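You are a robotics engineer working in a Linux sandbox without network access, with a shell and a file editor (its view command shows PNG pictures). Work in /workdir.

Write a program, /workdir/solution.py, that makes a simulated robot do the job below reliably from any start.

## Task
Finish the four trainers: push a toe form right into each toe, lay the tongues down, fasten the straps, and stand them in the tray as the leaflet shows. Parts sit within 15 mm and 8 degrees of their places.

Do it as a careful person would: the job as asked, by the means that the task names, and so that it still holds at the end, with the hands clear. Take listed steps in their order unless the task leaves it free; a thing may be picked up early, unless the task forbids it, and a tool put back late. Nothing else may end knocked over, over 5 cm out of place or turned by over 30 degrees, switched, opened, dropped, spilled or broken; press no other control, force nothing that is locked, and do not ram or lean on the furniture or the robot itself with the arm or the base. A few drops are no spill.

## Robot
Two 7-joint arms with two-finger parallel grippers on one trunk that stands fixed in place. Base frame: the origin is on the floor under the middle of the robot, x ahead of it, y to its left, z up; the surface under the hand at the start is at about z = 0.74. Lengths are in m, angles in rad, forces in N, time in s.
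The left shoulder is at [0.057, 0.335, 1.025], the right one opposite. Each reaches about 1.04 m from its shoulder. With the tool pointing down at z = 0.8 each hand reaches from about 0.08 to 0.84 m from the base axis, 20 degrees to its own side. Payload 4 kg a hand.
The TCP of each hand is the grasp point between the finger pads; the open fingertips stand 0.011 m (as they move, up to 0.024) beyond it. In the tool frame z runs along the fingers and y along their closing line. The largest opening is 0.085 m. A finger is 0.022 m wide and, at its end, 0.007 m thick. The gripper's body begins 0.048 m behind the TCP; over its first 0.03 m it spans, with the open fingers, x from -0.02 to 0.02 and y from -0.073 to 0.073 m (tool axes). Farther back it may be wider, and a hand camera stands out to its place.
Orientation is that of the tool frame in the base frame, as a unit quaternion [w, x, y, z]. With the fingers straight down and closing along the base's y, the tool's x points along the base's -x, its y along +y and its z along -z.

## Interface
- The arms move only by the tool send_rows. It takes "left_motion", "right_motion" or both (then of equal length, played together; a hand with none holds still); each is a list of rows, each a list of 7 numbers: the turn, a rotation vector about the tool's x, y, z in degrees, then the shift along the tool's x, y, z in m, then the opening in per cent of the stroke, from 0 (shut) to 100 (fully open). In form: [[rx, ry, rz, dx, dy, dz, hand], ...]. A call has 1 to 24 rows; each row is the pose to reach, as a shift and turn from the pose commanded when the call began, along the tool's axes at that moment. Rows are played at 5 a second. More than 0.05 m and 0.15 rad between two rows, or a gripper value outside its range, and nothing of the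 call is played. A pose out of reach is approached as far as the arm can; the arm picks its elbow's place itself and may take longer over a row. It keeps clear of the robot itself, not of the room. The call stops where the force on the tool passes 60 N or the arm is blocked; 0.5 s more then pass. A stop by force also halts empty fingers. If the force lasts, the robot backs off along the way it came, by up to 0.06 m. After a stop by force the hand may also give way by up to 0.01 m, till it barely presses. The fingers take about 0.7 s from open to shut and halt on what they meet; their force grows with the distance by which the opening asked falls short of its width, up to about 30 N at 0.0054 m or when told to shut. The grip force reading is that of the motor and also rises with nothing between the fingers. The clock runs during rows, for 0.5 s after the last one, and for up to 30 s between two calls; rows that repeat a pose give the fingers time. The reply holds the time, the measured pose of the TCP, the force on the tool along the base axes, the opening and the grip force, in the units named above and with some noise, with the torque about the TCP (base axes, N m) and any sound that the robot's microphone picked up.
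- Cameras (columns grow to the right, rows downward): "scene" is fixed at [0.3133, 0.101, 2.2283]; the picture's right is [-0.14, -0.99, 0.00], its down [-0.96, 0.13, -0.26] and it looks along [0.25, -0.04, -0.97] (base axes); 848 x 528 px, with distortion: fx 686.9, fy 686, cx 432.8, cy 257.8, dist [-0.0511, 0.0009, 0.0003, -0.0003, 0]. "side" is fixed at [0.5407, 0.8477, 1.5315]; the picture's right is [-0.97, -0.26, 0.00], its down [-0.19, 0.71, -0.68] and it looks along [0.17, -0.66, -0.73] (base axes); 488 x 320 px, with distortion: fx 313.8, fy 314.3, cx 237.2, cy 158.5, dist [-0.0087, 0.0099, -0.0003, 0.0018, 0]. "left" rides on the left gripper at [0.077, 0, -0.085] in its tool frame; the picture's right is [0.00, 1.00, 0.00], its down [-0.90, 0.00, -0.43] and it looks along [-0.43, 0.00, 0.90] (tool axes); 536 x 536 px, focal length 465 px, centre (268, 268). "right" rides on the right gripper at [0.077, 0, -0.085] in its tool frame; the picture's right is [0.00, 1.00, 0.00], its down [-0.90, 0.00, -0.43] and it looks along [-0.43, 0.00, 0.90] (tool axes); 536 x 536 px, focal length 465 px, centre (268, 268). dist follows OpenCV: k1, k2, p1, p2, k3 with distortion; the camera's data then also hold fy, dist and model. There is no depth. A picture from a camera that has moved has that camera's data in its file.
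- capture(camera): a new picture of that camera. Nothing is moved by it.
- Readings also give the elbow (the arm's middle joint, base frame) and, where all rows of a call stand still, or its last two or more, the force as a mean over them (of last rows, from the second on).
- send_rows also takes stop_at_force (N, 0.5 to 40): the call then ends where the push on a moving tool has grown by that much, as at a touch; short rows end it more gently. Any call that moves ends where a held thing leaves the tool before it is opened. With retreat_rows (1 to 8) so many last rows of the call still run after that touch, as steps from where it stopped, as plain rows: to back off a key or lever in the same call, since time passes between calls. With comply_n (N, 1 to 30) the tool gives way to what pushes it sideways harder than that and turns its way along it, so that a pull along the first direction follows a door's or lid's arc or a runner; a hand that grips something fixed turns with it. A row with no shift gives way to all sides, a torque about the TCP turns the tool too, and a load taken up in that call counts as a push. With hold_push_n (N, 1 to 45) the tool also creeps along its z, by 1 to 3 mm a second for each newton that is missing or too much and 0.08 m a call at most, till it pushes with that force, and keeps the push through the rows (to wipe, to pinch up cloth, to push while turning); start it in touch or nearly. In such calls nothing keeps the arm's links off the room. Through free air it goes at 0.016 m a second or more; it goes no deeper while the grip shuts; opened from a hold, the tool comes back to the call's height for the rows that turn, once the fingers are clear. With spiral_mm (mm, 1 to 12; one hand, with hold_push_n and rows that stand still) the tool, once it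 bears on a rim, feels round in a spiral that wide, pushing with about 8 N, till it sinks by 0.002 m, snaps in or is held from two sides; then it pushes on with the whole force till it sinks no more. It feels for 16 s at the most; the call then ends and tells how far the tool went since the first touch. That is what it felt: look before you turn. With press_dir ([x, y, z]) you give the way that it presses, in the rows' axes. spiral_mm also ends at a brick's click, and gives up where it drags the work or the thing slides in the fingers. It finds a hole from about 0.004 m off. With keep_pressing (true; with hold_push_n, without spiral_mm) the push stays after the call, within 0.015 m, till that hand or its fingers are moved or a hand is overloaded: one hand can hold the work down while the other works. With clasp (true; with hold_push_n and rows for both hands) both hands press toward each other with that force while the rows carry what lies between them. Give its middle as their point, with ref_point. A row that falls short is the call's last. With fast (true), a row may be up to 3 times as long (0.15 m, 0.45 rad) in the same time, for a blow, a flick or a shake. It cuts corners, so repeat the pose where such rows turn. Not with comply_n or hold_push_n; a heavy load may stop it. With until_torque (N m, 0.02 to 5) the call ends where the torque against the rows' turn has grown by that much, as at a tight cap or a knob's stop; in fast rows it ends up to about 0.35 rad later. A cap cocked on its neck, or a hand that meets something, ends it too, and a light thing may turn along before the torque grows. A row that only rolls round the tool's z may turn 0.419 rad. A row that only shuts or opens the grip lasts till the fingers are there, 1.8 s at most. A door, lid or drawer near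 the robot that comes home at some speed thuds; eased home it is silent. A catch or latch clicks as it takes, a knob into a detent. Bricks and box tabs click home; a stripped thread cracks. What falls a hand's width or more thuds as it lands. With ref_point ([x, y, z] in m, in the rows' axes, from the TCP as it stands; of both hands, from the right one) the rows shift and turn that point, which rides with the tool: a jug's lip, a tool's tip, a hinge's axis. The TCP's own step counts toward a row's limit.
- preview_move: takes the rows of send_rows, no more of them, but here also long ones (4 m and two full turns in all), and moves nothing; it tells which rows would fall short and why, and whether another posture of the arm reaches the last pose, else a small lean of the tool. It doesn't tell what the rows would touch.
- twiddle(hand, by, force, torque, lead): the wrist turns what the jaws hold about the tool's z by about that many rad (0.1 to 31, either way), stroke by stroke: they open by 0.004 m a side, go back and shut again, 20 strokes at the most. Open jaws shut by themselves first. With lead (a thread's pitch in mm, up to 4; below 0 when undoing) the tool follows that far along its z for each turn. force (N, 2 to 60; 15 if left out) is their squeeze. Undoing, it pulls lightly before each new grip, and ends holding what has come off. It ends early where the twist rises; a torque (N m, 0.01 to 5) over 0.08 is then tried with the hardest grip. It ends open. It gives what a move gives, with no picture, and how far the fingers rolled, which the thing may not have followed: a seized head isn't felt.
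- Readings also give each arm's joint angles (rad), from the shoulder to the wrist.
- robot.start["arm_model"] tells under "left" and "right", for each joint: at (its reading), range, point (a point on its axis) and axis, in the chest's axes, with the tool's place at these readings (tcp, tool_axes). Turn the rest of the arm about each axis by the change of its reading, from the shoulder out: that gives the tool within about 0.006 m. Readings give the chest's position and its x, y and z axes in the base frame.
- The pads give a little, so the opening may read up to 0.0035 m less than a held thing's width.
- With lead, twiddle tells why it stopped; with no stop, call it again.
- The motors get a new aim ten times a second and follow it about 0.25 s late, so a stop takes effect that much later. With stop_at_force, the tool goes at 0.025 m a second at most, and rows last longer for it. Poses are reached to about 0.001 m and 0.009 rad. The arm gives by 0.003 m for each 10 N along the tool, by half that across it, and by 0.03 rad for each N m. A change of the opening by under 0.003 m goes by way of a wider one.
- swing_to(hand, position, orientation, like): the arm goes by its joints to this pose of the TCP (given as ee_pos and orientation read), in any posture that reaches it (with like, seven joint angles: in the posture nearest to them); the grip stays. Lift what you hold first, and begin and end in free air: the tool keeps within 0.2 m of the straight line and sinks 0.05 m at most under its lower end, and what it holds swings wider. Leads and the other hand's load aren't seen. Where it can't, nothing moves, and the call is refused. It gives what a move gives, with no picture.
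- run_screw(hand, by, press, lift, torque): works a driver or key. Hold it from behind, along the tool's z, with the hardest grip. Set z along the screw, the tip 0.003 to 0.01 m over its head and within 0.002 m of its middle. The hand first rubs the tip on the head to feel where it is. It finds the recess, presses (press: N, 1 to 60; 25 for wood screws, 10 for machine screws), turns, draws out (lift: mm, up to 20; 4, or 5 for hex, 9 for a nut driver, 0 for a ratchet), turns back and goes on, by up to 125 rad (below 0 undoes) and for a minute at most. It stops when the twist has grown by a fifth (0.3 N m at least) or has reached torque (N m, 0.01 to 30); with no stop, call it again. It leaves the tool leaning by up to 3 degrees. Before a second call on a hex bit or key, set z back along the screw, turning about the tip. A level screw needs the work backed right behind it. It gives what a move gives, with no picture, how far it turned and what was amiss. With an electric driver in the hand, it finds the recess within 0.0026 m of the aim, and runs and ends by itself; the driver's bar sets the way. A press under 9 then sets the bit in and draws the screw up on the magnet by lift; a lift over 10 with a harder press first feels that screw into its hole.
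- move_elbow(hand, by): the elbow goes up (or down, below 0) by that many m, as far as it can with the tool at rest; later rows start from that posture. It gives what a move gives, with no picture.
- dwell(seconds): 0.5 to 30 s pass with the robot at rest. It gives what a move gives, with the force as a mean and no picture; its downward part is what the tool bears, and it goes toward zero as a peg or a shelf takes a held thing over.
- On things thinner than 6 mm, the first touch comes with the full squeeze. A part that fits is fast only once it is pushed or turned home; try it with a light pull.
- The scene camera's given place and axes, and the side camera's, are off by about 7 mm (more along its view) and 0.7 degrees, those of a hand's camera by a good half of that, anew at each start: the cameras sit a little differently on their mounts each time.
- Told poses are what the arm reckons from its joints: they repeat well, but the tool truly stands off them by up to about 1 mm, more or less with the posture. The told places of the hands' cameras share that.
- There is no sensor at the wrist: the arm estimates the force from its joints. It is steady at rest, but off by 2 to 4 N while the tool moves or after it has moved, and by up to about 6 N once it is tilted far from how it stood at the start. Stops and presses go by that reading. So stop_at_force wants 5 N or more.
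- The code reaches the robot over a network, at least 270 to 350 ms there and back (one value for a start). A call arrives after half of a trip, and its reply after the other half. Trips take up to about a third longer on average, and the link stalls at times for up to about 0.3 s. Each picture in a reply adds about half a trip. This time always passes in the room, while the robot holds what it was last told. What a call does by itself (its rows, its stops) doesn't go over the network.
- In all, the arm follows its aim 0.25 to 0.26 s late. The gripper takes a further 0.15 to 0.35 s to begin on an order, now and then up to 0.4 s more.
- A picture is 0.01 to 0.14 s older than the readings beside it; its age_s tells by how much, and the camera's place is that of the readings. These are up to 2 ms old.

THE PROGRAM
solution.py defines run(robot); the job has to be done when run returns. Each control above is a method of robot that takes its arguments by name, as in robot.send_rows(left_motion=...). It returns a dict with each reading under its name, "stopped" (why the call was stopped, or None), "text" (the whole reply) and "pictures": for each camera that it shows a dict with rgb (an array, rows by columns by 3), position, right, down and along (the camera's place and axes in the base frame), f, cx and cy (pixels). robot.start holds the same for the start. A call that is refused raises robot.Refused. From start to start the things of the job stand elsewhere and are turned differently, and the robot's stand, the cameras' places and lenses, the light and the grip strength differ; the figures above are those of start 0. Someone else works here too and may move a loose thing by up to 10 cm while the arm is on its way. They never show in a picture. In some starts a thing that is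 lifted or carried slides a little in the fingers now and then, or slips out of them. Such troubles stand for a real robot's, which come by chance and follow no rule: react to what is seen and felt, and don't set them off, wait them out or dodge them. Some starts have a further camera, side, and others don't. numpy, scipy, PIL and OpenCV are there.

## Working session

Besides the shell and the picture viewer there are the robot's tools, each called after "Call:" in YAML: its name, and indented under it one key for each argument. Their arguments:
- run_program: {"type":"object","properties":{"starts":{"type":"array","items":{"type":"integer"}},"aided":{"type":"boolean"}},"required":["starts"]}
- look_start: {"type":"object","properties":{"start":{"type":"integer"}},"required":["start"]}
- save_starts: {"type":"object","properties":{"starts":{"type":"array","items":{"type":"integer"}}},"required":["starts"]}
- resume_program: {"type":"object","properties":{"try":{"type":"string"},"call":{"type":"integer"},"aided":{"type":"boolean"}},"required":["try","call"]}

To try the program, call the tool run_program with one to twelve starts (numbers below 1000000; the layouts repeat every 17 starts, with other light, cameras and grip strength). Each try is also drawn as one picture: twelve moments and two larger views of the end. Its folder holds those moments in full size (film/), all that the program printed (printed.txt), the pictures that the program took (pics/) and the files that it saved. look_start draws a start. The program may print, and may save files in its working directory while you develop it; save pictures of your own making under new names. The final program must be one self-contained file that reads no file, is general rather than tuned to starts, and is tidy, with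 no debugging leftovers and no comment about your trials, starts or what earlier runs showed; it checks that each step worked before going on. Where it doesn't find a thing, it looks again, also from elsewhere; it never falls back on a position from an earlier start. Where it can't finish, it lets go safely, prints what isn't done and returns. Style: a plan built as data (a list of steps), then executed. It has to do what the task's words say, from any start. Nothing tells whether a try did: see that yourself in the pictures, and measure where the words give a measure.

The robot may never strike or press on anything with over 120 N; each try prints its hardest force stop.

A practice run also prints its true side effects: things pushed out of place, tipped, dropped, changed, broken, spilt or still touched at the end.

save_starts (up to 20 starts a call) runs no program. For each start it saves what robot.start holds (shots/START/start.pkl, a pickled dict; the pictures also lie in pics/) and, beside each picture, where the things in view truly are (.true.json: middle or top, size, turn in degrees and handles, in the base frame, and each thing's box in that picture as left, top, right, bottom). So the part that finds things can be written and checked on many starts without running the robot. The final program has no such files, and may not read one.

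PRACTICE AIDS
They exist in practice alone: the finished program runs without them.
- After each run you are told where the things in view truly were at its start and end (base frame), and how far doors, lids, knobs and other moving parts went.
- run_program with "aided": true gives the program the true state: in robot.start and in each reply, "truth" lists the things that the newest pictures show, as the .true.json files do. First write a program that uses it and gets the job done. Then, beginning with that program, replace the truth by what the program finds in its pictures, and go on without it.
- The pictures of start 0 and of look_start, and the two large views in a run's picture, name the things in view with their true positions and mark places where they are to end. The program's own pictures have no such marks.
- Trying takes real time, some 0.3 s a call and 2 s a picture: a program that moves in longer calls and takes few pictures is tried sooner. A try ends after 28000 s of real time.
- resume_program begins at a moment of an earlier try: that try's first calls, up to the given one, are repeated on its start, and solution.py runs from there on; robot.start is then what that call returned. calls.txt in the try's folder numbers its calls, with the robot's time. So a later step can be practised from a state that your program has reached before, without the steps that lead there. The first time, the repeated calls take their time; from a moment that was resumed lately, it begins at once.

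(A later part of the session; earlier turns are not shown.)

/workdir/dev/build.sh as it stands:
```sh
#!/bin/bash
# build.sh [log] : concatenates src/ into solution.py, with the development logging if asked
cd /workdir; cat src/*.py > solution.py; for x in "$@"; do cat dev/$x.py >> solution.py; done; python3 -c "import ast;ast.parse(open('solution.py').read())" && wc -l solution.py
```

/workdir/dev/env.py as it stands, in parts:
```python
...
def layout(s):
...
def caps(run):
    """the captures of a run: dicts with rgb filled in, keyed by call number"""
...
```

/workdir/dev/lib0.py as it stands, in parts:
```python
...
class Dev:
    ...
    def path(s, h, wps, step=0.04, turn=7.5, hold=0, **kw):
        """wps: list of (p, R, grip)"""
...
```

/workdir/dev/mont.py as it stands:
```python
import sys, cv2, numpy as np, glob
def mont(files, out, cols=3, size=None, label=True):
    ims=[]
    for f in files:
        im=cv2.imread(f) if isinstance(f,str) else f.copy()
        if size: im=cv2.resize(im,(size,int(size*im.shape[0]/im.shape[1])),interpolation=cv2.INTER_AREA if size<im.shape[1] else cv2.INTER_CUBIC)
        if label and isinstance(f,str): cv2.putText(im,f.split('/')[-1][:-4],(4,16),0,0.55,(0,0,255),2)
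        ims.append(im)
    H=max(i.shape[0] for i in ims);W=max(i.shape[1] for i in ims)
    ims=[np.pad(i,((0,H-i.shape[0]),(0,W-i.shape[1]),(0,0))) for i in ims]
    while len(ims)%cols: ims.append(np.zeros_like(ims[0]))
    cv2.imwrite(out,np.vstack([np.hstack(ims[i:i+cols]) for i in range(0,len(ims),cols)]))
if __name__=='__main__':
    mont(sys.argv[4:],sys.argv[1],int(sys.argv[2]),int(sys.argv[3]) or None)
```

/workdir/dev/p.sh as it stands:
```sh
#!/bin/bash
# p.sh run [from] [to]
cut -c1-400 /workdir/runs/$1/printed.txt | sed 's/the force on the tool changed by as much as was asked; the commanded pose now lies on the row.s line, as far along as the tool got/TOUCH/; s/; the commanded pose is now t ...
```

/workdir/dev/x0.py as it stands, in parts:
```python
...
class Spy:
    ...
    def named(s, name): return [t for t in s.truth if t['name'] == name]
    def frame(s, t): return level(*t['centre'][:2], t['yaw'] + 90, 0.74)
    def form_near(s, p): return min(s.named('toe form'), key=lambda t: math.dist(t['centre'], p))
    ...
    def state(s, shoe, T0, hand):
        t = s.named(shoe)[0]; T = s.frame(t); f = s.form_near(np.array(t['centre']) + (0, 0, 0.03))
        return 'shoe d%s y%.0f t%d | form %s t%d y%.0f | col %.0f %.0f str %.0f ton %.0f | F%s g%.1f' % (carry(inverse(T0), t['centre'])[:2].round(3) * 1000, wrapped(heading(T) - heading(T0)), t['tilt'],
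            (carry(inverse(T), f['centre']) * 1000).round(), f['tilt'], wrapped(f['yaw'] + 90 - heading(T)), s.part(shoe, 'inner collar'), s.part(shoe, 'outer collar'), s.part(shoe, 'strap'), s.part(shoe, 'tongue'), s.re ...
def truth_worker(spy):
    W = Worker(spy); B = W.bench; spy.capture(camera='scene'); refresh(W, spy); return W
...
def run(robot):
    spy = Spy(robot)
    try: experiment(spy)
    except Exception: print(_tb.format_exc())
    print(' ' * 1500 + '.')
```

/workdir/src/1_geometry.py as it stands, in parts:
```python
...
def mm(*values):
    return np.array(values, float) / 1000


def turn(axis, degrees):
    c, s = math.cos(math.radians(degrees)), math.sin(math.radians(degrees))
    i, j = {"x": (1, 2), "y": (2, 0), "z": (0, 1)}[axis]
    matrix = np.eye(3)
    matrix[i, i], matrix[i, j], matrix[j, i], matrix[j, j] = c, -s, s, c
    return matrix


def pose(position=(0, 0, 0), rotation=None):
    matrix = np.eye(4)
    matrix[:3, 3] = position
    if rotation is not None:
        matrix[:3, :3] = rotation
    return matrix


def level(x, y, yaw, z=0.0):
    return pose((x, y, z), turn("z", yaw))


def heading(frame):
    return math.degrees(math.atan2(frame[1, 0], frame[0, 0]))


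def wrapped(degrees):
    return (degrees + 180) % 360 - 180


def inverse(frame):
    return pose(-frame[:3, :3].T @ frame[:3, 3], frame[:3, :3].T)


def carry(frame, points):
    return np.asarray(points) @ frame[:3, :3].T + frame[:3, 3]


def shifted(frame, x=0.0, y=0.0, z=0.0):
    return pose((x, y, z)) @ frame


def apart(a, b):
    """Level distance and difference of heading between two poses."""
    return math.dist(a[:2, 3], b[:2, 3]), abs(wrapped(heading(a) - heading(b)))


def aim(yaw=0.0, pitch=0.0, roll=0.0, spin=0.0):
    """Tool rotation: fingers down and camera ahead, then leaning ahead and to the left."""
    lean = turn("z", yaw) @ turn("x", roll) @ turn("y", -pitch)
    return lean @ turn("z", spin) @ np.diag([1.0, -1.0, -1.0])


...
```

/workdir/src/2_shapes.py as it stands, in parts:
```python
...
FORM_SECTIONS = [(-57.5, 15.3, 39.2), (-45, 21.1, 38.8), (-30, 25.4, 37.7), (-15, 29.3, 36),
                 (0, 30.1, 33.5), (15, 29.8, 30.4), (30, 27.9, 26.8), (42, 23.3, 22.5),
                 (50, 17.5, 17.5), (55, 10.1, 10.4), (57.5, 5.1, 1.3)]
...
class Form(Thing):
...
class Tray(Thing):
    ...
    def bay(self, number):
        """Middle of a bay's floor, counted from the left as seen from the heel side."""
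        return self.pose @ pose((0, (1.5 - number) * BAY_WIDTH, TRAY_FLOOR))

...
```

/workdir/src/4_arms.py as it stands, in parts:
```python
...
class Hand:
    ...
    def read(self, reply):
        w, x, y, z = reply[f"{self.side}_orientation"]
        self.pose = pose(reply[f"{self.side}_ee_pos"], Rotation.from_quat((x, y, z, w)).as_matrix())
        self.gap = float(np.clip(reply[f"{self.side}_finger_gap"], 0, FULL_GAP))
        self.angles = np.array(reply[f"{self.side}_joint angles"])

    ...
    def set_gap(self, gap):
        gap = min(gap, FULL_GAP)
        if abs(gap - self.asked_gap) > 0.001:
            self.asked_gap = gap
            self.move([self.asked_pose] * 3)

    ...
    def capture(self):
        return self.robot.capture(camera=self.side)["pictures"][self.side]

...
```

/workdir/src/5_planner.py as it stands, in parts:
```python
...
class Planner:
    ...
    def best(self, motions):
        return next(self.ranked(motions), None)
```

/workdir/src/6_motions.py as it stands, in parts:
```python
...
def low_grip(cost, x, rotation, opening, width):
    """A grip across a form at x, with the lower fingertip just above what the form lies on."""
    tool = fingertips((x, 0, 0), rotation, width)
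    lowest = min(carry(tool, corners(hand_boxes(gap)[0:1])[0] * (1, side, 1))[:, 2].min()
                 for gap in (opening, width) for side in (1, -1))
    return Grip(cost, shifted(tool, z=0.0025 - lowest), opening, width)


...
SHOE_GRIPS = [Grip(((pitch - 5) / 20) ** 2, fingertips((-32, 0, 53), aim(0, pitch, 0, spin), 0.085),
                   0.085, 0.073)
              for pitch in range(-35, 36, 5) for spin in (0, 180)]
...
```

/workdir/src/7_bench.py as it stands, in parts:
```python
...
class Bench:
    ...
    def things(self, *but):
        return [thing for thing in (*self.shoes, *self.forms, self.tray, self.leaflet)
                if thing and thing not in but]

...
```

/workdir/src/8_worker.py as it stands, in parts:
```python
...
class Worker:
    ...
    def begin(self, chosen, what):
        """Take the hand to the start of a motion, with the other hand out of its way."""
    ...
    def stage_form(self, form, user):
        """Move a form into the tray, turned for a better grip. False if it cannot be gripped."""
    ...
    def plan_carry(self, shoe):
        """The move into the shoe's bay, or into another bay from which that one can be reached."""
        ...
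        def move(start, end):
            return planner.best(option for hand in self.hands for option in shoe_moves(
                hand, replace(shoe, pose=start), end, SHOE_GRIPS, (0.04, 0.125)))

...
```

```bash
cd /workdir && dev/p.sh 011_start7
```

```text
[-15.   90.   58.3] shoe d[ 0. -0.] y0 t0 | form [-27.  -0. 153.] t57 y1 | col -0 -0 str 86 ton 60 | F[0.3, -0.1, -0.1] g38.9 -0.010
[-15.   80.   61.7] shoe d[ 0. -0.] y0 t0 | form [-27.  -0. 152.] t57 y1 | col -0 -0 str 86 ton 60 | F[0.5, 0.5, -0.7] g38.9 -0.028
[-15.  70.  65.] shoe d[ 0. -0.] y0 t0 | form [-28.  -0. 150.] t58 y1 | col -0 -0 str 86 ton 60 | F[0.3, -0.8, 0.9] g38.9 -0.047
[-12.7  63.3  65. ] shoe d[ 0. -0.] y0 t0 | form [-28.  -0. 148.] t58 y1 | col -0 -0 str 86 ton 60 | F[-0.4, 1.2, 0.1] g38.9 -0.047
[-10.3  56.7  65. ] shoe d[ 0. -0.] y0 t0 | form [-28.  -0. 147.] t58 y1 | col -0 -0 str 86 ton 60 | F[-0.5, 1.8, 1.5] g38.9 -0.048
[-8. 50. 65.] shoe d[ 0. -0.] y0 t0 | form [-28.  -0. 144.] t58 y1 | col -0 -0 str 86 ton 60 | F[-0.3, 0.5, 1.1] g38.9 -0.049
[-5.3 42.7 65. ] shoe d[ 0. -0.] y0 t0 | form [-28.  -0. 141.] t58 y1 | col -0 -0 str 86 ton 60 | F[-0.4, 0.3, 1.5] g38.9 -0.050
[-2.7 35.3 65. ] shoe d[ 0. -0.] y0 t0 | form [-28.  -0. 137.] t58 y1 | col -0 -0 str 86 ton 60 | F[0.3, 0.9, 0.6] g38.9 -0.052
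[ 0. 28. 65.] shoe d[ 0. -0.] y0 t0 | form [-27.  -1. 132.] t59 y1 | col -0 -0 str 86 ton 60 | F[-1.7, 1.6, 1.0] g38.9 -0.053
[ 4.  27.7 61.3] shoe d[ 0. -0.] y0 t0 | form [-26.  -0. 126.] t59 y1 | col 1 -0 str 86 ton 60 | F[-0.5, 0.5, 0.7] g38.9 -0.033
[ 8.  27.3 57.7] shoe d[ 0. -0.] y0 t0 | form [-16.   0. 109.] t58 y1 | col 10 8 str 86 ton 60 | F[0.3, -0.1, 0.7] g38.9 -0.013
[12. 27. 54.] shoe d[ 2. -1.] y0 t0 | form [-5.  1. 86.] t55 y1 | col 11 10 str 86 ton 60 | F[-0.8, -0.3, -0.3] g38.0 0.008
[14.7 27.  51. ] shoe d[ 2. -1.] y0 t0 | form [-6.  1. 84.] t52 y1 | col 8 8 str 86 ton 60 | F[0.0, 1.5, -0.7] g38.0 0.026
[17.3 27.  48. ] shoe d[ 2. -0.] y0 t0 | form [-6.  0. 83.] t50 y1 | col 8 6 str 86 ton 60 | F[0.4, 0.0, 1.0] g38.0 0.044
[20. 27. 45.] shoe d[ 2. -0.] y0 t0 | form [-6. -1. 82.] t46 y1 | col 8 4 str 86 ton 60 | F[0.5, 1.7, 0.3] g38.0 0.062
[24.  26.7 41.7] shoe d[ 2. -1.] y0 t0 | form [-5.  1. 80.] t43 y1 | col 6 5 str 86 ton 60 | F[0.1, -0.9, 0.6] g38.0 0.082
[28.  26.3 38.3] shoe d[ 2. -1.] y0 t0 | form [-4.  1. 78.] t40 y1 | col 6 4 str 86 ton 60 | F[0.8, -0.1, -0.4] g38.0 0.102
[32. 26. 35.] shoe d[ 2. -1.] y0 t0 | form [-4.  1. 76.] t37 y1 | col 6 4 str 86 ton 60 | F[1.4, 0.2, 0.3] g37.6 0.121
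[36.  25.7 32. ] shoe d[ 2. -1.] y1 t0 | form [-2.  1. 73.] t34 y0 | col 2 1 str 86 ton 60 | F[1.4, -0.5, -0.2] g37.6 0.139
[40.  25.3 29. ] shoe d[ 2. -1.] y1 t0 | form [-1.  1. 72.] t34 y0 | col 0 0 str 86 ton 60 | F[-1.2, 0.5, 6.6] g37.2 0.156
[44. 25. 26.] shoe d[ 3. -1.] y1 t0 | form [-1.  1. 72.] t33 y0 | col -0 -0 str 86 ton 60 | F[-5.7, 1.2, 13.7] g36.7 0.173
   #24 STOP stopped in row 1 (left hand): the held thing left the tool; the comman
[48. 25. 24.] shoe d[ 4. -1.] y1 t0 | form [ 5.  7. 48.] t11 y2 | col -0 -0 str 86 ton 60 | F[0.7, 0.3, -0.7] g0.0 0.183
[52. 25. 22.] shoe d[ 4. -0.] y1 t0 | form [ 5.  6. 48.] t11 y2 | col -0 -0 str 86 ton 60 | F[0.1, -0.1, 2.4] g0.0 0.193
[56. 25. 20.] shoe d[ 4. -0.] y1 t0 | form [ 5.  6. 47.] t11 y2 | col -0 -0 str 86 ton 60 | F[0.3, -1.2, 4.0] g0.0 0.203
[59.3 24.7 18.3] shoe d[ 5. -0.] y1 t0 | form [ 4.  6. 47.] t11 y2 | col -0 -0 str 86 ton 60 | F[-1.6, -3.3, 7.9] g0.0 0.211
[62.7 24.3 16.7] shoe d[ 5. -0.] y0 t0 | form [ 4.  6. 47.] t11 y4 | col -0 -0 str 86 ton 60 | F[-4.1, -2.6, 14.2] g0.0 0.218
[66. 24. 15.] shoe d[ 6. -0.] y0 t0 | form [ 4.  6. 47.] t10 y4 | col -0 -0 str 86 ton 60 | F[-4.3, -2.1, 17.1] g0.0 0.226
shoe d[6. 2.] y0 t0 | form [ 4.  5. 47.] t11 y2 | col -0 -0 str 86 ton 60 | F[1.2, -1.0, 2.0] g8.0
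shoe d[5. 2.] y0 t0 | form [ 2.  5. 50.] t11 y1 | col -0 -0 str 87 ton 60 | F[3.0, -0.6, 2.6] g8.0
shoe d[5. 2.] y0 t0 | form [ 3.  5. 47.] t12 y-1 | col -0 -0 str 87 ton 60 | F[1.8, 1.5, 0.2] g8.0
shoe d[5. 2.] y0 t0 | form [ 3.  5. 47.] t12 y-1 | col -0 -0 str 87 ton 60 | F[1.8, 0.5, -1.1] g8.0
shoe d[5. 2.] y0 t0 | form [ 3.  5. 47.] t12 y-1 | col -0 -0 str 87 ton 60 | F[1.1, 1.1, 0.9] g8.0
shoe d[5. 2.] y0 t0 | form [ 3.  5. 47.] t12 y-1 | col -0 -0 str 87 ton 60 | F[0.6, 0.6, 0.1] g8.0
                                                                                                                                                                                                        
```

```bash
cd /workdir && cat > dev/x1.py <<'EOF'
def experiment(spy):
    W = truth_worker(spy); hand = W.hands[0]; B = W.bench
    W.glance = lambda *a: None
    form = max(B.forms, key=lambda f: f.pose[1, 3]); W.stage_form(form, hand)
    home = B.tray.bay(1) @ level(-0.03, 0, 0)
    def where():
        t = spy.form_near(home[:3, 3]); return level(*t['centre'][:2], t['yaw'] + 90, 0.745), t
    def rel(F0):
        F, t = where(); return '%s t%d y%.0f' % (np.round(carry(inverse(F0), t['centre']) * 1000), t['tilt'], wrapped(heading(F) - heading(F0)))
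    def trial(x, pitch, roll=0, dz=0, squeeze=0, back=False):
        F0, _ = where(); w = 2 * np.interp(x + 8, *np.array(FORM_SECTIONS)[:, :2].T) / 1000
        g = low_grip(0, x, aim(0, pitch, roll), w + 0.012, w - 0.006); tool = shifted(F0 @ g.tool, z=dz / 1000)
        hand.asked_gap = g.opening
        hand.move([shifted(tool, z=0.045), tool], 0.02); hand.set_gap(squeeze); hand.move([tool] * 2)
        a = (hand.gap, rel(F0))
        hand.move([shifted(tool, z=0.02)] * 3, 0.01); b = (hand.gap, rel(shifted(F0, z=0.02)))
        if back: tool = home @ g.tool; hand.move([shifted(tool, z=0.02)], 0.015)
        if hand.gap > 0.025: hand.move([tool], 0.008)
        hand.set_gap(g.opening); hand.move([shifted(tool, z=0.045)], 0.02)
        if not back: print(f'x{x} p{pitch} r{roll} dz{dz} s{squeeze*1000:.0f}: gap {a[0]*1000:.1f} {a[1]} | {b[0]*1000:.1f} {b[1]}')
        if not back and (apart(where()[0], home)[0] > 0.015 or apart(where()[0], home)[1] > 8 or abs(carry(inverse(home), where()[0][:3, 3])[1]) > 0.004): trial(0, 0, back=True)
    F0, _ = where(); m = W.best(picks, Form(F0), [low_grip(0, 0, aim(), 0.07, 0.056)], hands=[hand]); 
    B.forms = []; W.begin(W.best(picks, Form(F0), [low_grip(0, 0, aim(), 0.07, 0.056)], hands=[hand]), 'x'); spy.capture(camera='left')
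    trial(0, 0, back=True)
    for x in (-62, -55, -48, -41, -34, -27, -20, -10, 0, 10, 20, 30, 40, 50): trial(x, 0)
    for dz in (5, 10, 14, 18, 22): trial(0, 0, dz=dz)
    for dz in (8, 16, 22): trial(-48, 0, dz=dz)
    for p in (30, 45, 55):
        for x in (-45, -39, -32, -24, -12, 0, 12): trial(x, p)
    for r in (12, 18, 24):
        for s in (0, 0.049): trial(0, 0, r, squeeze=s - r * 0.0001 if s else 0)
EOF
dev/build.sh x0 x1
```

```text
1770 solution.py
```

Call:
run_program:
  starts: [12]
  aided: true

```text
start 12: the program ran to its end; ended at 826 s after 446 calls; force stops 1, the hardest at 60 N; side effects: none; picture: runs/012_start12/film.png
truly, at the start (base frame, m): pair tray middle [0.648, 0.081, 0.752], turned -86.0 degrees; blue left trainer middle [0.633, 0.384, 0.793], turned -89.0 degrees; toe form middle [0.895, 0.481, 0.76], turned 95.0 degrees; blue right trainer middle [0.655, 0.543, 0.793], turned -81.0 degrees; toe form middle [0.843, 0.291, 0.76], turned 179.0 degrees; green left trainer middle [0.665, -0.417, 0.793], turned -62.0 degrees; toe form middle [0.877, -0.185, 0.76], turned -175.0 degrees; green right trainer middle [0.661, -0.245, 0.793], turned -91.0 degrees; toe form middle [0.851, -0.359, 0.76], turned 174.0 degrees; green right strap end middle [0.666, -0.168, 0.88], turned to 68.8 degrees (shut 0.0, open 70.0); blue left strap end middle [0.638, 0.307, 0.88], turned to 68.8 degrees (shut 0.0, open 70.0); green right inner collar middle [0.627, -0.217, 0.812], turned to -0.0 degrees (shut 0.0, open 28.0); green right strap middle [0.665, -0.186, 0.824], turned to 86.0 degrees (shut 0.0, open 88.0); blue left inner collar middle [0.599, 0.356, 0.812], turned to -0.0 degrees (shut 0.0, open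 28.0); green right tongue middle [0.685, -0.247, 0.845], turned to 60.0 degrees (shut 0.0, open 75.0); green right outer collar middle [0.626, -0.274, 0.812], turned to -0.0 degrees (shut 0.0, open 28.0)
truly, at the end (base frame, m): pair tray middle [0.654, 0.062, 0.752], turned -86.0 degrees; blue left trainer middle [0.633, 0.384, 0.793], turned -89.0 degrees; toe form middle [0.616, 0.133, 0.765], turned -86.0 degrees; blue right trainer middle [0.655, 0.543, 0.793], turned -81.0 degrees; toe form middle [0.843, 0.291, 0.76], turned 179.0 degrees; green left trainer middle [0.665, -0.417, 0.793], turned -62.0 degrees; toe form middle [0.877, -0.185, 0.76], turned -175.0 degrees; green right trainer middle [0.661, -0.245, 0.793], turned -91.0 degrees; toe form middle [0.851, -0.359, 0.76], turned 174.0 degrees; blue left strap end middle [0.638, 0.307, 0.88], turned to 68.8 degrees (shut 0.0, open 70.0); blue left strap middle [0.637, 0.325, 0.824], turned to 86.0 degrees (shut 0.0, open 88.0); blue left inner collar middle [0.599, 0.356, 0.812], turned to -0.0 degrees (shut 0.0, open 28.0); blue left tongue middle [0.656, 0.386, 0.845], turned to 60.0 degrees (shut 0.0, open 75.0); blue left outer collar middle [0.597, 0.413, 0.812], turned to -0.0 degrees (shut 0.0, open 28.0); green right strap end middle [0.666, -0.168, 0.88], turned to 68.8 degrees (shut 0.0, open 70.0); green right strap middle [0.665, -0.186, 0.824], turned to 86.0 degrees (shut 0.0, open 88.0)
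truly, parts that move: green right strap end turns from 0 (shut) to 70 (open) degrees: 68.8 at the start, 68.8 to 68.8 on the way, 68.8 at the end; blue left strap end turns from 0 (shut) to 70 (open) degrees: 68.8 at the start, 68.8 to 68.8 on the way, 68.8 at the end; green right inner collar turns from 0 (shut) to 28 (open) degrees: -0 at the start, -0 to -0 on the way, -0 at the end; green right strap turns from 0 (shut) to 88 (open) degrees: 86 at the start, 86 to 86 on the way, 86 at the end; blue left inner collar turns from 0 (shut) to 28 (open) degrees: -0 at the start, -0 to -0 on the way, -0 at the end; green right tongue turns from 0 (shut) to 75 (open) degrees: 60 at the start, 60 to 60 on the way, 60 at the end; green right outer collar turns from 0 (shut) to 28 (open) degrees: -0 at the start, -0 to -0 on the way, -0 at the end; blue left strap turns from 0 (shut) to 88 (open) degrees: 86 at the start, 86 to 86 on the way, 86 at the end
0
x-24 p55 r0 dz0 s0: gap 46.2 [ 1.  1. 20.] t0 y0 | 28.9 [15.  1.  6.] t6 y0
x-12 p55 r0 dz0 s0: gap 52.4 [ 2. -0. 20.] t0 y0 | 50.7 [ 3. -0. 18.] t0 y0
x0 p55 r0 dz0 s0: gap 56.8 [ 1. -0. 20.] t0 y0 | 56.8 [ 1. -0. 20.] t0 y0
x12 p55 r0 dz0 s0: gap 56.4 [-0. -0. 20.] t0 y0 | 56.4 [-0. -0. 21.] t0 y0
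x0 p0 r12 dz0 s0: gap 52.4 [ 1. -0. 21.] t2 y0 | 50.3 [-0. -0. 16.] t8 y0
x0 p0 r12 dz0 s48: gap 52.4 [ 1.  1. 21.] t1 y0 | 50.7 [-0. -0. 16.] t5 y0
   #408 STOP stopped in row 5 (left hand): the held thing left the tool; the comman
x0 p0 r18 dz0 s0: gap 37.7 [ 0.  3. 20.] t0 y1 | 0.0 [-3. 12.  0.] t0 y1
x0 p0 r18 dz0 s47: gap 52.7 [ 0.  1. 21.] t2 y0 | 48.3 [-1.  0. 13.] t12 y0
   #429 STOP stopped in row 5 (left hand): the held thing left the tool; the comman
x0 p0 r24 dz0 s0: gap 40.1 [ 0.  4. 20.] t0 y1 | 0.0 [-2. 12.  0.] t0 y0
   #443 STOP stopped in row 3 (left hand): the held thing left the tool; the comman
x0 p0 r24 dz0 s47: gap 50.0 [ 0.  4. 20.] t0 y0 | 46.9 [0. 4. 0.] t1 y0
                                                                                                                                                                                                                                                                                                                                                                                                                                                                                                                                                                                                                                                                                                                                                                                                                                                                                                                                                                                                                                                                                                                                                                                                                                                                                                                                                                                                                                                                                                                                                            .
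```

```bash
cd /workdir && dev/p.sh 012_start12
```

```text
   #12 STOP stopped in row 8 (left hand): the force on the tool changed by as much
   #30 STOP stopped in row 4 (left hand): the held thing left the tool; the comman
x-62 p0 r0 dz0 s0: gap 32.0 [ 3. -0. 20.] t0 y0 | 0.0 [ 7. -0.  0.] t0 y0
x-55 p0 r0 dz0 s0: gap 36.4 [ 3. -1. 20.] t0 y0 | 34.7 [ 4. -0. 17.] t0 y0
x-48 p0 r0 dz0 s0: gap 41.1 [ 3. -1. 20.] t0 y-1 | 40.1 [ 4. -1. 19.] t1 y-1
x-41 p0 r0 dz0 s0: gap 44.5 [ 2. -0. 20.] t0 y0 | 43.2 [ 3. -0. 16.] t0 y0
x-34 p0 r0 dz0 s0: gap 49.6 [ 1. -0. 20.] t0 y0 | 48.3 [ 2. -1. 19.] t0 y0
x-27 p0 r0 dz0 s0: gap 51.7 [ 2. -0. 20.] t0 y0 | 51.7 [ 2. -0. 18.] t0 y0
x-20 p0 r0 dz0 s0: gap 56.4 [ 1. -1. 20.] t1 y0 | 56.4 [ 1. -0. 21.] t1 y0
x-10 p0 r0 dz0 s0: gap 56.1 [ 0.  0. 20.] t0 y0 | 56.1 [ 0.  0. 19.] t0 y0
x0 p0 r0 dz0 s0: gap 56.1 [ 0.  0. 20.] t0 y0 | 56.1 [ 0.  0. 20.] t0 y0
x10 p0 r0 dz0 s0: gap 56.1 [ 0.  0. 20.] t0 y0 | 56.1 [-1.  0. 20.] t0 y0
x20 p0 r0 dz0 s0: gap 55.1 [ 0.  0. 20.] t1 y0 | 55.1 [ 0.  0. 20.] t1 y0
x30 p0 r0 dz0 s0: gap 54.7 [ 0.  0. 20.] t1 y0 | 54.7 [ 0.  0. 20.] t1 y0
   #119 STOP stopped in row 1 (left hand): the held thing left the tool; the comman
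x40 p0 r0 dz0 s0: gap 18.0 [-22.  -1.  20.] t0 y1 | 18.0 [-22.  -1.  20.] t0 y1
   #132 STOP stopped in row 6 (left hand): the force on the tool passed its limit a
x50 p0 r0 dz0 s0: gap 15.3 [-17.  -3.  22.] t1 y3 | 15.3 [-16.  -2.  22.] t1 y3
x0 p0 r0 dz5 s0: gap 53.0 [ 0.  0. 20.] t1 y0 | 53.0 [-1.  0. 20.] t1 y0
x0 p0 r0 dz10 s0: gap 50.7 [ 0.  0. 20.] t0 y0 | 50.3 [ 0.  0. 20.] t0 y0
x0 p0 r0 dz14 s0: gap 48.3 [ 0.  0. 20.] t0 y0 | 48.3 [ 0.  0. 20.] t0 y0
x0 p0 r0 dz18 s0: gap 46.2 [ 0.  0. 20.] t0 y0 | 46.2 [ 0.  0. 20.] t0 y0
   #177 STOP stopped in row 4 (left hand): the held thing left the tool; the comman
x0 p0 r0 dz22 s0: gap 0.0 [ 2. -3. 20.] t0 y0 | 0.0 [-2. -4.  0.] t0 y0
x-48 p0 r0 dz8 s0: gap 37.1 [ 0.  0. 20.] t0 y0 | 36.0 [ 1. -0. 18.] t0 y0
   #190 STOP stopped in row 5 (left hand): the held thing left the tool; the comman
x-48 p0 r0 dz16 s0: gap 32.6 [-0.  0. 20.] t0 y0 | 0.0 [87.  4.  0.] t0 y-9
   #204 STOP stopped in row 4 (left hand): the held thing left the tool; the comman
x-48 p0 r0 dz22 s0: gap 29.2 [ 1. -0. 20.] t0 y0 | 0.0 [26. -2.  0.] t0 y-1
x-45 p30 r0 dz0 s0: gap 36.7 [ 1. -0. 20.] t0 y0 | 16.0 [18. -0.  0.] t0 y0
x-39 p30 r0 dz0 s0: gap 39.4 [ 1. -0. 20.] t0 y0 | 15.0 [25.  0.  0.] t0 y0
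x-32 p30 r0 dz0 s0: gap 43.9 [ 0.  0. 20.] t0 y0 | 42.5 [ 2. -0. 18.] t0 y0
x-24 p30 r0 dz0 s0: gap 47.9 [ 0.  0. 20.] t0 y1 | 46.9 [ 2. -0. 17.] t0 y0
x-12 p30 r0 dz0 s0: gap 53.0 [-0.  0. 20.] t0 y-1 | 53.0 [-0.  0. 20.] t0 y-1
x0 p30 r0 dz0 s0: gap 56.8 [ 1. -1. 20.] t1 y0 | 56.8 [-0. -1. 20.] t1 y0
x12 p30 r0 dz0 s0: gap 56.1 [-0.  0. 20.] t1 y0 | 56.1 [-1.  0. 20.] t1 y0
x-45 p45 r0 dz0 s0: gap 34.0 [-0. -1. 20.] t0 y0 | 34.0 [-0.  0. 20.] t0 y0
x-39 p45 r0 dz0 s0: gap 37.7 [-0.  0. 20.] t0 y0 | 37.7 [-0.  0. 20.] t0 y0
x-32 p45 r0 dz0 s0: gap 41.5 [-0. -0. 20.] t0 y0 | 41.5 [-0. -0. 19.] t0 y0
x-24 p45 r0 dz0 s0: gap 45.9 [-0. -0. 20.] t0 y0 | 45.9 [-0. -0. 20.] t0 y0
x-12 p45 r0 dz0 s0: gap 50.0 [ 3. -0. 20.] t0 y0 | 50.0 [ 2. -0. 18.] t0 y0
x0 p45 r0 dz0 s0: gap 56.4 [ 0.  0. 20.] t0 y0 | 56.4 [ 0.  0. 20.] t0 y0
x12 p45 r0 dz0 s0: gap 56.1 [ 1.  1. 20.] t1 y0 | 56.1 [ 1. -0. 20.] t1 y0
   #330 STOP stopped in row 5 (left hand): the held thing left the tool; the comman
x-45 p55 r0 dz0 s0: gap 34.3 [ 1. -0. 20.] t0 y0 | 0.0 [24. -2.  0.] t0 y-1
x-39 p55 r0 dz0 s0: gap 38.4 [ 0.  0. 20.] t0 y0 | 37.1 [ 1.  1. 18.] t0 y0
x-32 p55 r0 dz0 s0: gap 42.5 [ 0.  1. 20.] t0 y0 | 41.1 [ 1. -0. 18.] t0 y0
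x-24 p55 r0 dz0 s0: gap 46.2 [ 1.  1. 20.] t0 y0 | 28.9 [15.  1.  6.] t6 y0
x-12 p55 r0 dz0 s0: gap 52.4 [ 2. -0. 20.] t0 y0 | 50.7 [ 3. -0. 18.] t0 y0
x0 p55 r0 dz0 s0: gap 56.8 [ 1. -0. 20.] t0 y0 | 56.8 [ 1. -0. 20.] t0 y0
x12 p55 r0 dz0 s0: gap 56.4 [-0. -0. 20.] t0 y0 | 56.4 [-0. -0. 21.] t0 y0
x0 p0 r12 dz0 s0: gap 52.4 [ 1. -0. 21.] t2 y0 | 50.3 [-0. -0. 16.] t8 y0
x0 p0 r12 dz0 s48: gap 52.4 [ 1.  1. 21.] t1 y0 | 50.7 [-0. -0. 16.] t5 y0
   #408 STOP stopped in row 5 (left hand): the held thing left the tool; the comman
x0 p0 r18 dz0 s0: gap 37.7 [ 0.  3. 20.] t0 y1 | 0.0 [-3. 12.  0.] t0 y1
x0 p0 r18 dz0 s47: gap 52.7 [ 0.  1. 21.] t2 y0 | 48.3 [-1.  0. 13.] t12 y0
   #429 STOP stopped in row 5 (left hand): the held thing left the tool; the comman
x0 p0 r24 dz0 s0: gap 40.1 [ 0.  4. 20.] t0 y1 | 0.0 [-2. 12.  0.] t0 y0
   #443 STOP stopped in row 3 (left hand): the held thing left the tool; the comman
x0 p0 r24 dz0 s47: gap 50.0 [ 0.  4. 20.] t0 y0 | 46.9 [0. 4. 0.] t1 y0
                                                                                                                                                                                                        
```

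```bash
cd /workdir && python3 - <<'EOF'
s=open('dev/x1.py').read()
s=s[:s.index("    for x in (-62")]
s=s.replace("a = (hand.gap, rel(F0))","a = (hand.gap, rel(F0) + ' f%.0f' % spy.rep['left_gripper_force'])")
s=s.replace("hand.move([shifted(tool, z=0.02)] * 3, 0.01); b","hand.move([shifted(tool, z=0.02)], 0.01)\n        if not back and hand.gap > 0.025: hand.move([shifted(tool, z=0.06), shifted(tool, z=0.02)] * 2 + [shifted(tool, z=0.02)], 0.04)\n        b")
s=s.replace("b = (hand.gap, rel(shifted(F0, z=0.02)))","b = (hand.gap, rel(shifted(F0, z=0.02)) + ' f%.0f' % spy.rep['left_gripper_force'])")
s+='''    for s in (60, 58.5, 57, 55.5, 54): trial(0, 0, squeeze=s / 1000)
    for x, p, g in ((-39, 30, 39.4), (-45, 55, 34.3), (-24, 55, 46.2), (-39, 45, 37.7)):
        for d in (2, 1, 0, -1.5): trial(x, p, squeeze=(g + d) / 1000)
    for r in (18, 24):
        for s in (54.5, 53, 51.5, 50): trial(0, 0, r, squeeze=s / 1000)
    for x in (-12, -20):
        for s in (53, 51, 49): trial(x, 0, 22, squeeze=s / 1000)
'''
open('dev/x1.py','w').write(s)
EOF
dev/build.sh x0 x1; sed -i "s/print(' ' \* 1500 + '.')/print(' ' * 2450 + '.')/" dev/x0.py
```

```text
1772 solution.py
```

Call:
run_program:
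  starts: [12]
  aided: true

```text
start 12: the program ran to its end; ended at 648 s after 362 calls; force stops 0; side effects: none; picture: runs/013_start12/film.png
truly, at the start (base frame, m): pair tray middle [0.648, 0.081, 0.752], turned -86.0 degrees; blue left trainer middle [0.633, 0.384, 0.793], turned -89.0 degrees; toe form middle [0.895, 0.481, 0.76], turned 95.0 degrees; blue right trainer middle [0.655, 0.543, 0.793], turned -81.0 degrees; toe form middle [0.843, 0.291, 0.76], turned 179.0 degrees; green left trainer middle [0.665, -0.417, 0.793], turned -62.0 degrees; toe form middle [0.877, -0.185, 0.76], turned -175.0 degrees; green right trainer middle [0.661, -0.245, 0.793], turned -91.0 degrees; toe form middle [0.851, -0.359, 0.76], turned 174.0 degrees; green right strap end middle [0.666, -0.168, 0.88], turned to 68.8 degrees (shut 0.0, open 70.0); blue left strap end middle [0.638, 0.307, 0.88], turned to 68.8 degrees (shut 0.0, open 70.0); green right inner collar middle [0.627, -0.217, 0.812], turned to -0.0 degrees (shut 0.0, open 28.0); green right strap middle [0.665, -0.186, 0.824], turned to 86.0 degrees (shut 0.0, open 88.0); blue left inner collar middle [0.599, 0.356, 0.812], turned to -0.0 degrees (shut 0.0, open 28.0); green right tongue middle [0.685, -0.247, 0.845], turned to 60.0 degrees (shut 0.0, open 75.0); green right outer collar middle [0.626, -0.274, 0.812], turned to -0.0 degrees (shut 0.0, open 28.0)
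truly, at the end (base frame, m): pair tray middle [0.648, 0.078, 0.752], turned -86.0 degrees; blue left trainer middle [0.633, 0.384, 0.793], turned -89.0 degrees; toe form middle [0.613, 0.131, 0.765], turned -85.0 degrees; blue right trainer middle [0.655, 0.543, 0.793], turned -81.0 degrees; toe form middle [0.843, 0.291, 0.76], turned 179.0 degrees; green left trainer middle [0.665, -0.417, 0.793], turned -62.0 degrees; toe form middle [0.877, -0.185, 0.76], turned -175.0 degrees; green right trainer middle [0.661, -0.245, 0.793], turned -91.0 degrees; toe form middle [0.851, -0.359, 0.76], turned 174.0 degrees; blue left strap end middle [0.638, 0.307, 0.88], turned to 68.8 degrees (shut 0.0, open 70.0); blue left strap middle [0.637, 0.325, 0.824], turned to 86.0 degrees (shut 0.0, open 88.0); blue left inner collar middle [0.599, 0.356, 0.812], turned to -0.0 degrees (shut 0.0, open 28.0); blue left tongue middle [0.656, 0.386, 0.845], turned to 60.0 degrees (shut 0.0, open 75.0); blue left outer collar middle [0.597, 0.413, 0.812], turned to -0.0 degrees (shut 0.0, open 28.0); green right strap end middle [0.666, -0.168, 0.88], turned to 68.8 degrees (shut 0.0, open 70.0); green right strap middle [0.665, -0.186, 0.824], turned to 86.0 degrees (shut 0.0, open 88.0)
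truly, parts that move: green right strap end turns from 0 (shut) to 70 (open) degrees: 68.8 at the start, 68.8 to 68.8 on the way, 68.8 at the end; blue left strap end turns from 0 (shut) to 70 (open) degrees: 68.8 at the start, 68.8 to 68.8 on the way, 68.8 at the end; green right inner collar turns from 0 (shut) to 28 (open) degrees: -0 at the start, -0 to -0 on the way, -0 at the end; green right strap turns from 0 (shut) to 88 (open) degrees: 86 at the start, 86 to 86 on the way, 86 at the end; blue left inner collar turns from 0 (shut) to 28 (open) degrees: -0 at the start, -0 to -0 on the way, -0 at the end; green right tongue turns from 0 (shut) to 75 (open) degrees: 60 at the start, 60 to 60 on the way, 60 at the end; green right outer collar turns from 0 (shut) to 28 (open) degrees: -0 at the start, -0 to -0 on the way, -0 at the end; blue left strap turns from 0 (shut) to 88 (open) degrees: 86 at the start, 86 to 86 on the way, 86 at the end
-1 f1 | 51.3 [0. 3. 0.] t0 y-1 f0
   #238 STOP stopped in row 3 (left hand): the held thing left the tool; the comman
x0 p0 r18 dz0 s50: gap 51.7 [ 1.  1. 20.] t1 y0 f5 | 49.6 [0. 3. 0.] t0 y0 f0
x0 p0 r24 dz0 s54: gap 55.1 [ 0.  2. 20.] t0 y0 f0 | 55.1 [0. 2. 0.] t0 y0 f0
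x0 p0 r24 dz0 s53: gap 53.0 [ 0.  5. 20.] t0 y-2 f0 | 53.0 [0. 5. 0.] t0 y-2 f0
x0 p0 r24 dz0 s52: gap 52.0 [ 0.  3. 20.] t0 y-1 f0 | 52.0 [0. 3. 0.] t0 y-1 f0
x0 p0 r24 dz0 s50: gap 50.0 [ 0.  4. 20.] t0 y-1 f0 | 50.0 [0. 4. 0.] t0 y-1 f0
x-12 p0 r22 dz0 s53: gap 52.7 [ 0.  3. 20.] t0 y-1 f0 | 52.7 [0. 3. 0.] t0 y-1 f0
x-12 p0 r22 dz0 s51: gap 50.7 [ 0.  4. 20.] t0 y0 f0 | 50.7 [0. 4. 0.] t0 y0 f0
x-12 p0 r22 dz0 s49: gap 49.6 [ 0.  4. 20.] t0 y0 f2 | 49.3 [0. 4. 0.] t0 y0 f0
x-20 p0 r22 dz0 s53: gap 53.0 [ 0.  2. 20.] t0 y0 f0 | 53.0 [0. 2. 0.] t0 y0 f0
x-20 p0 r22 dz0 s51: gap 50.7 [ 1.  4. 20.] t0 y-1 f0 | 50.7 [1. 4. 0.] t0 y-1 f0
x-20 p0 r22 dz0 s49: gap 49.3 [ 0.  4. 20.] t0 y0 f2 | 49.0 [0. 4. 0.] t0 y0 f0
                                                                                                                                                                                                                                                                                                                                                                                                                                                                                                                                                                                                                                                                                                                                                                                                                                                                                                                                                                                                                                                                                                                                                                                                                                                                                                                                                                                                                                                                                                                                                            .
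```

```bash
cd /workdir && dev/p.sh 013_start12 | head -28
```

```text
x0 p0 r0 dz0 s60: gap 59.5 [ 0.  0. 20.] t0 y0 f0 | 59.5 [0. 0. 0.] t0 y0 f0
x0 p0 r0 dz0 s58: gap 58.8 [ 0.  0. 20.] t0 y0 f0 | 58.8 [0. 0. 0.] t0 y0 f0
x0 p0 r0 dz0 s57: gap 56.8 [ 0.  0. 20.] t0 y0 f0 | 56.8 [0. 0. 0.] t0 y0 f0
x0 p0 r0 dz0 s56: gap 56.1 [ 0.  0. 20.] t0 y0 f0 | 55.8 [ 4. -0.  0.] t0 y0 f0
x0 p0 r0 dz0 s54: gap 56.4 [ 0.  0. 20.] t1 y0 f7 | 56.4 [-1.  0. 21.] t1 y0 f7
x-39 p30 r0 dz0 s41: gap 41.5 [-0. -1. 20.] t0 y0 f0 | 41.5 [-0. -1.  0.] t0 y0 f0
x-39 p30 r0 dz0 s40: gap 40.8 [ 0.  0. 20.] t0 y0 f1 | 40.8 [-1.  0.  0.] t0 y0 f0
x-39 p30 r0 dz0 s39: gap 40.5 [ 0.  0. 20.] t0 y0 f2 | 39.4 [ 5. -0.  0.] t0 y0 f0
x-39 p30 r0 dz0 s38: gap 40.5 [ 0.  0. 20.] t0 y1 f7 | 40.5 [ 0.  0. 19.] t0 y1 f7
x-45 p55 r0 dz0 s36: gap 36.4 [ 0.  0. 20.] t0 y0 f0 | 36.4 [0. 0. 0.] t0 y0 f0
x-45 p55 r0 dz0 s35: gap 35.7 [ 0.  0. 20.] t0 y0 f0 | 35.7 [0. 0. 0.] t0 y0 f0
x-45 p55 r0 dz0 s34: gap 34.3 [ 0.  0. 20.] t0 y1 f0 | 34.3 [0. 0. 0.] t0 y1 f0
x-45 p55 r0 dz0 s33: gap 35.4 [ 0.  0. 20.] t0 y0 f8 | 35.4 [-1.  0. 20.] t0 y0 f8
x-24 p55 r0 dz0 s48: gap 48.3 [ 0.  0. 20.] t0 y0 f0 | 48.3 [0. 0. 0.] t0 y0 f0
x-24 p55 r0 dz0 s47: gap 47.3 [ 0.  0. 20.] t0 y0 f0 | 47.3 [0. 0. 0.] t0 y0 f0
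x-24 p55 r0 dz0 s46: gap 46.2 [ 1. -0. 20.] t0 y0 f0 | 46.2 [ 1. -0.  0.] t0 y0 f0
x-24 p55 r0 dz0 s45: gap 45.9 [ 1. -0. 20.] t1 y0 f2 | 45.2 [8. 0. 0.] t0 y0 f0
x-39 p45 r0 dz0 s40: gap 39.1 [ 0.  0. 20.] t0 y0 f0 | 39.1 [0. 0. 0.] t0 y0 f0
x-39 p45 r0 dz0 s39: gap 38.4 [ 0.  0. 20.] t0 y0 f0 | 38.4 [0. 0. 0.] t0 y0 f0
x-39 p45 r0 dz0 s38: gap 37.7 [ 0.  0. 20.] t0 y0 f0 | 37.1 [0. 0. 0.] t0 y0 f0
x-39 p45 r0 dz0 s36: gap 37.1 [ 1. -0. 20.] t0 y0 f2 | 36.4 [8. 0. 0.] t0 y0 f0
x0 p0 r18 dz0 s54: gap 54.4 [ 0.  1. 20.] t0 y0 f0 | 54.4 [0. 1. 0.] t0 y0 f0
x0 p0 r18 dz0 s53: gap 53.0 [ 0.  2. 20.] t0 y0 f0 | 53.0 [0. 2. 0.] t0 y0 f0
x0 p0 r18 dz0 s52: gap 51.7 [ 0.  2. 20.] t0 y-1 f1 | 51.3 [0. 3. 0.] t0 y-1 f0
   #238 STOP stopped in row 3 (left hand): the held thing left the tool; the comman
x0 p0 r18 dz0 s50: gap 51.7 [ 1.  1. 20.] t1 y0 f5 | 49.6 [0. 3. 0.] t0 y0 f0
x0 p0 r24 dz0 s54: gap 55.1 [ 0.  2. 20.] t0 y0 f0 | 55.1 [0. 2. 0.] t0 y0 f0
x0 p0 r24 dz0 s53: gap 53.0 [ 0.  5. 20.] t0 y-2 f0 | 53.0 [0. 5. 0.] t0 y-2 f0
```

```bash
cd /workdir && cat >> dev/env.py <<'EOF'
def worker_at(run,n):
    d=caps(run)[n]; s=int(run.split('start')[1])%17
    R,shoes,forms,tray,table=layout(s); W=Worker(R); B=W.bench; B.table=table
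    for k,v in d['things']:
        t=globals()[k](**v)
        if k=='Shoe': B.shoes.append(t)
        elif k=='Form': B.forms.append(t)
        elif k=='Tray': B.tray=t
        else: B.leaflet=t
    return W,B,d
def desc(t): return f'{t} ({t.pose[0,3]:.3f},{t.pose[1,3]:.3f},{t.pose[2,3]:.3f},{heading(t.pose):.0f})'
EOF
cat > /tmp/t.py <<'EOF'
import sys; sys.path.insert(0,'/workdir/dev')
from env import *
c=lambda m: ' - ' if m is None else f'{m.hand.side[0]}{m.cost:.1f}'
for run,n in (('009_start1',275),('009_start1',377),('009_start6',82),('009_start7',151)):
    W,B,d=worker_at(run,n); print([desc(t) for t in B.things()])
    for sh in B.shoes:
        print('  ',sh,c(W.best(strap_strokes,sh)),c(W.best(shoe_moves,sh,sh.pose,SHOE_GRIPS,[0.04])),c(W.plan_carry(sh)))
print(W.hands[0].arm.reach,W.hands[0].arm.wrist)
EOF
python3 /tmp/t.py
```

```text
['blue left trainer (0.718,0.371,0.740,-0)', 'blue right trainer (0.714,0.571,0.740,39)', 'green left trainer (0.681,-0.365,0.740,12)', 'green right trainer (0.708,-0.189,0.740,1)', 'form (0.971,0.250,0.740,-71)', 'form (0.931,-0.159,0.740,77)', 'tray (0.698,0.093,0.740,0)', 'leaflet (0.966,0.062,0.740,2)']
   blue left trainer l0.0 l0.4 l0.4
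   blue right trainer l0.0 l0.4  - 
   green left trainer r1.7 r0.4  - 
   green right trainer r0.0 r0.4 r0.4
['blue left trainer (0.719,0.371,0.740,-1)', 'blue right trainer (0.714,0.571,0.740,39)', 'green left trainer (0.698,0.039,0.743,0)', 'green right trainer (0.709,-0.190,0.740,1)', 'form (0.970,0.249,0.740,-70)', 'form (0.929,-0.158,0.740,77)', 'tray (0.698,0.094,0.740,0)', 'leaflet (0.966,0.062,0.740,2)']
   blue left trainer l0.0 l0.4 l0.4
   blue right trainer l0.0 l0.4  - 
   green left trainer r1.0 l0.4 l0.4
   green right trainer r0.0 r0.4  - 
['blue left trainer (0.699,0.367,0.740,0)', 'blue right trainer (0.711,0.531,0.740,13)', 'green right trainer (0.682,-0.200,0.740,-6)', 'green left trainer (0.689,-0.331,0.740,-4)', 'form (0.971,-0.318,0.740,82)', 'form (0.906,0.498,0.740,-82)', 'form (0.903,0.495,0.740,-91)', 'form (0.714,0.040,0.743,-1)', 'tray (0.712,0.090,0.740,-1)', 'leaflet (0.958,0.091,0.740,5)']
   blue left trainer l0.0 l0.4 l0.4
   blue right trainer l0.0 l0.4  - 
   green right trainer r0.0 r0.4 r0.4
   green left trainer r0.6 r0.4  - 
['blue right trainer (0.707,0.491,0.740,-1)', 'blue left trainer (0.790,0.385,0.740,9)', 'green left trainer (0.671,-0.354,0.740,0)', 'green right trainer (0.705,-0.228,0.740,2)', 'form (0.929,0.368,0.740,-109)', 'form (0.956,-0.191,0.740,5)', 'tray (0.703,0.079,0.740,-178)', 'leaflet (0.978,0.119,0.740,1)']
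   blue right trainer l0.0 l0.4  - 
   blue left trainer l1.0 l0.4  - 
   green left trainer r1.2 r0.4  - 
   green right trainer r0.0 r0.4 r0.4
0.7282351188936232 0.30950011794273014
```

```bash
cd /workdir
cat > dev/x1.py <<'EOF'
def experiment(spy):
    W = truth_worker(spy); hand = W.hands[0]; B = W.bench
    W.glance = lambda *a: None
    form = max(B.forms, key=lambda f: f.pose[1, 3]); W.stage_form(form, hand)
    home = B.tray.bay(1) @ level(-0.03, 0, 0)
    def where():
        t = spy.form_near(home[:3, 3]); return level(*t['centre'][:2], t['yaw'] + 90, 0.745)
    g = low_grip(0, 3, aim(0, 45), 0.07, 0.056)
    B.forms = []; W.begin(W.best(picks, Form(where()), [g], hands=[hand]), 'x'); spy.capture(camera='scene')
    name = 'blue left trainer'
    def form_frame():
        t = spy.named(name)[0]; f = spy.form_near(np.array(t['centre']) + (0, 0, 0.03))
        return pose(f['centre'], turn('z', f['yaw'] + 90) @ turn('y', f['tilt'])) @ pose((0, 0, -0.02)), f
    for dip, xc, zn in ((58, -24, 38), (54, -22, 40), (50, -20, 42), (62, -20, 36), (54, -14, 40), (46, -22, 44)):
        tool = where() @ g.tool; hand.asked_gap = g.opening
        hand.move([shifted(tool, z=0.04), tool], 0.02); hand.set_gap(0); hand.move([shifted(tool, z=0.22)])
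        T0 = spy.frame(spy.named(name)[0])
        def at(z, hold=g.tool): return T0 @ pose(mm(xc + (86 - z) / math.tan(math.radians(dip)), 0, z), turn("y", dip)) @ pose(mm(-57.5, 0, 0)) @ hold
        hand.move([shifted(at(100), z=0.1), at(100)])
        print('dip', dip, xc, zn)
        for z in (65, 57, 50, 44, zn):
            hand.move([at(z)], 0.005, touch=15); print(' ', z, spy.state(name, T0, hand))
        hand.set_gap(0.064); print('  open', spy.state(name, T0, hand))
        hand.move([hand.asked_pose @ pose((0, 0, -0.075))], 0.012); print('  away', spy.state(name, T0, hand))
        F, f = form_frame()
        if f['tilt'] < 33: break
        g2 = low_grip(0, -30, aim(0, 45), 0.06, 0.042); tool = F @ g2.tool
        hand.move([tool @ pose((0, 0, -0.04)), tool], 0.008); hand.set_gap(0)
        hand.move([F @ pose((-0.08, 0, 0)) @ g2.tool], 0.006); print('  out', spy.state(name, T0, hand))
        if hand.gap < 0.025: break
        hand.move([shifted(hand.asked_pose, z=0.1), shifted(home @ g2.tool, z=0.22), shifted(home @ g2.tool, z=0.02)], 0.02)
        hand.move([home @ g2.tool], 0.005, touch=6); hand.set_gap(0.07); hand.move([shifted(hand.asked_pose, z=0.05)])
EOF
dev/build.sh x0 x1
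```

```text
1771 solution.py
```

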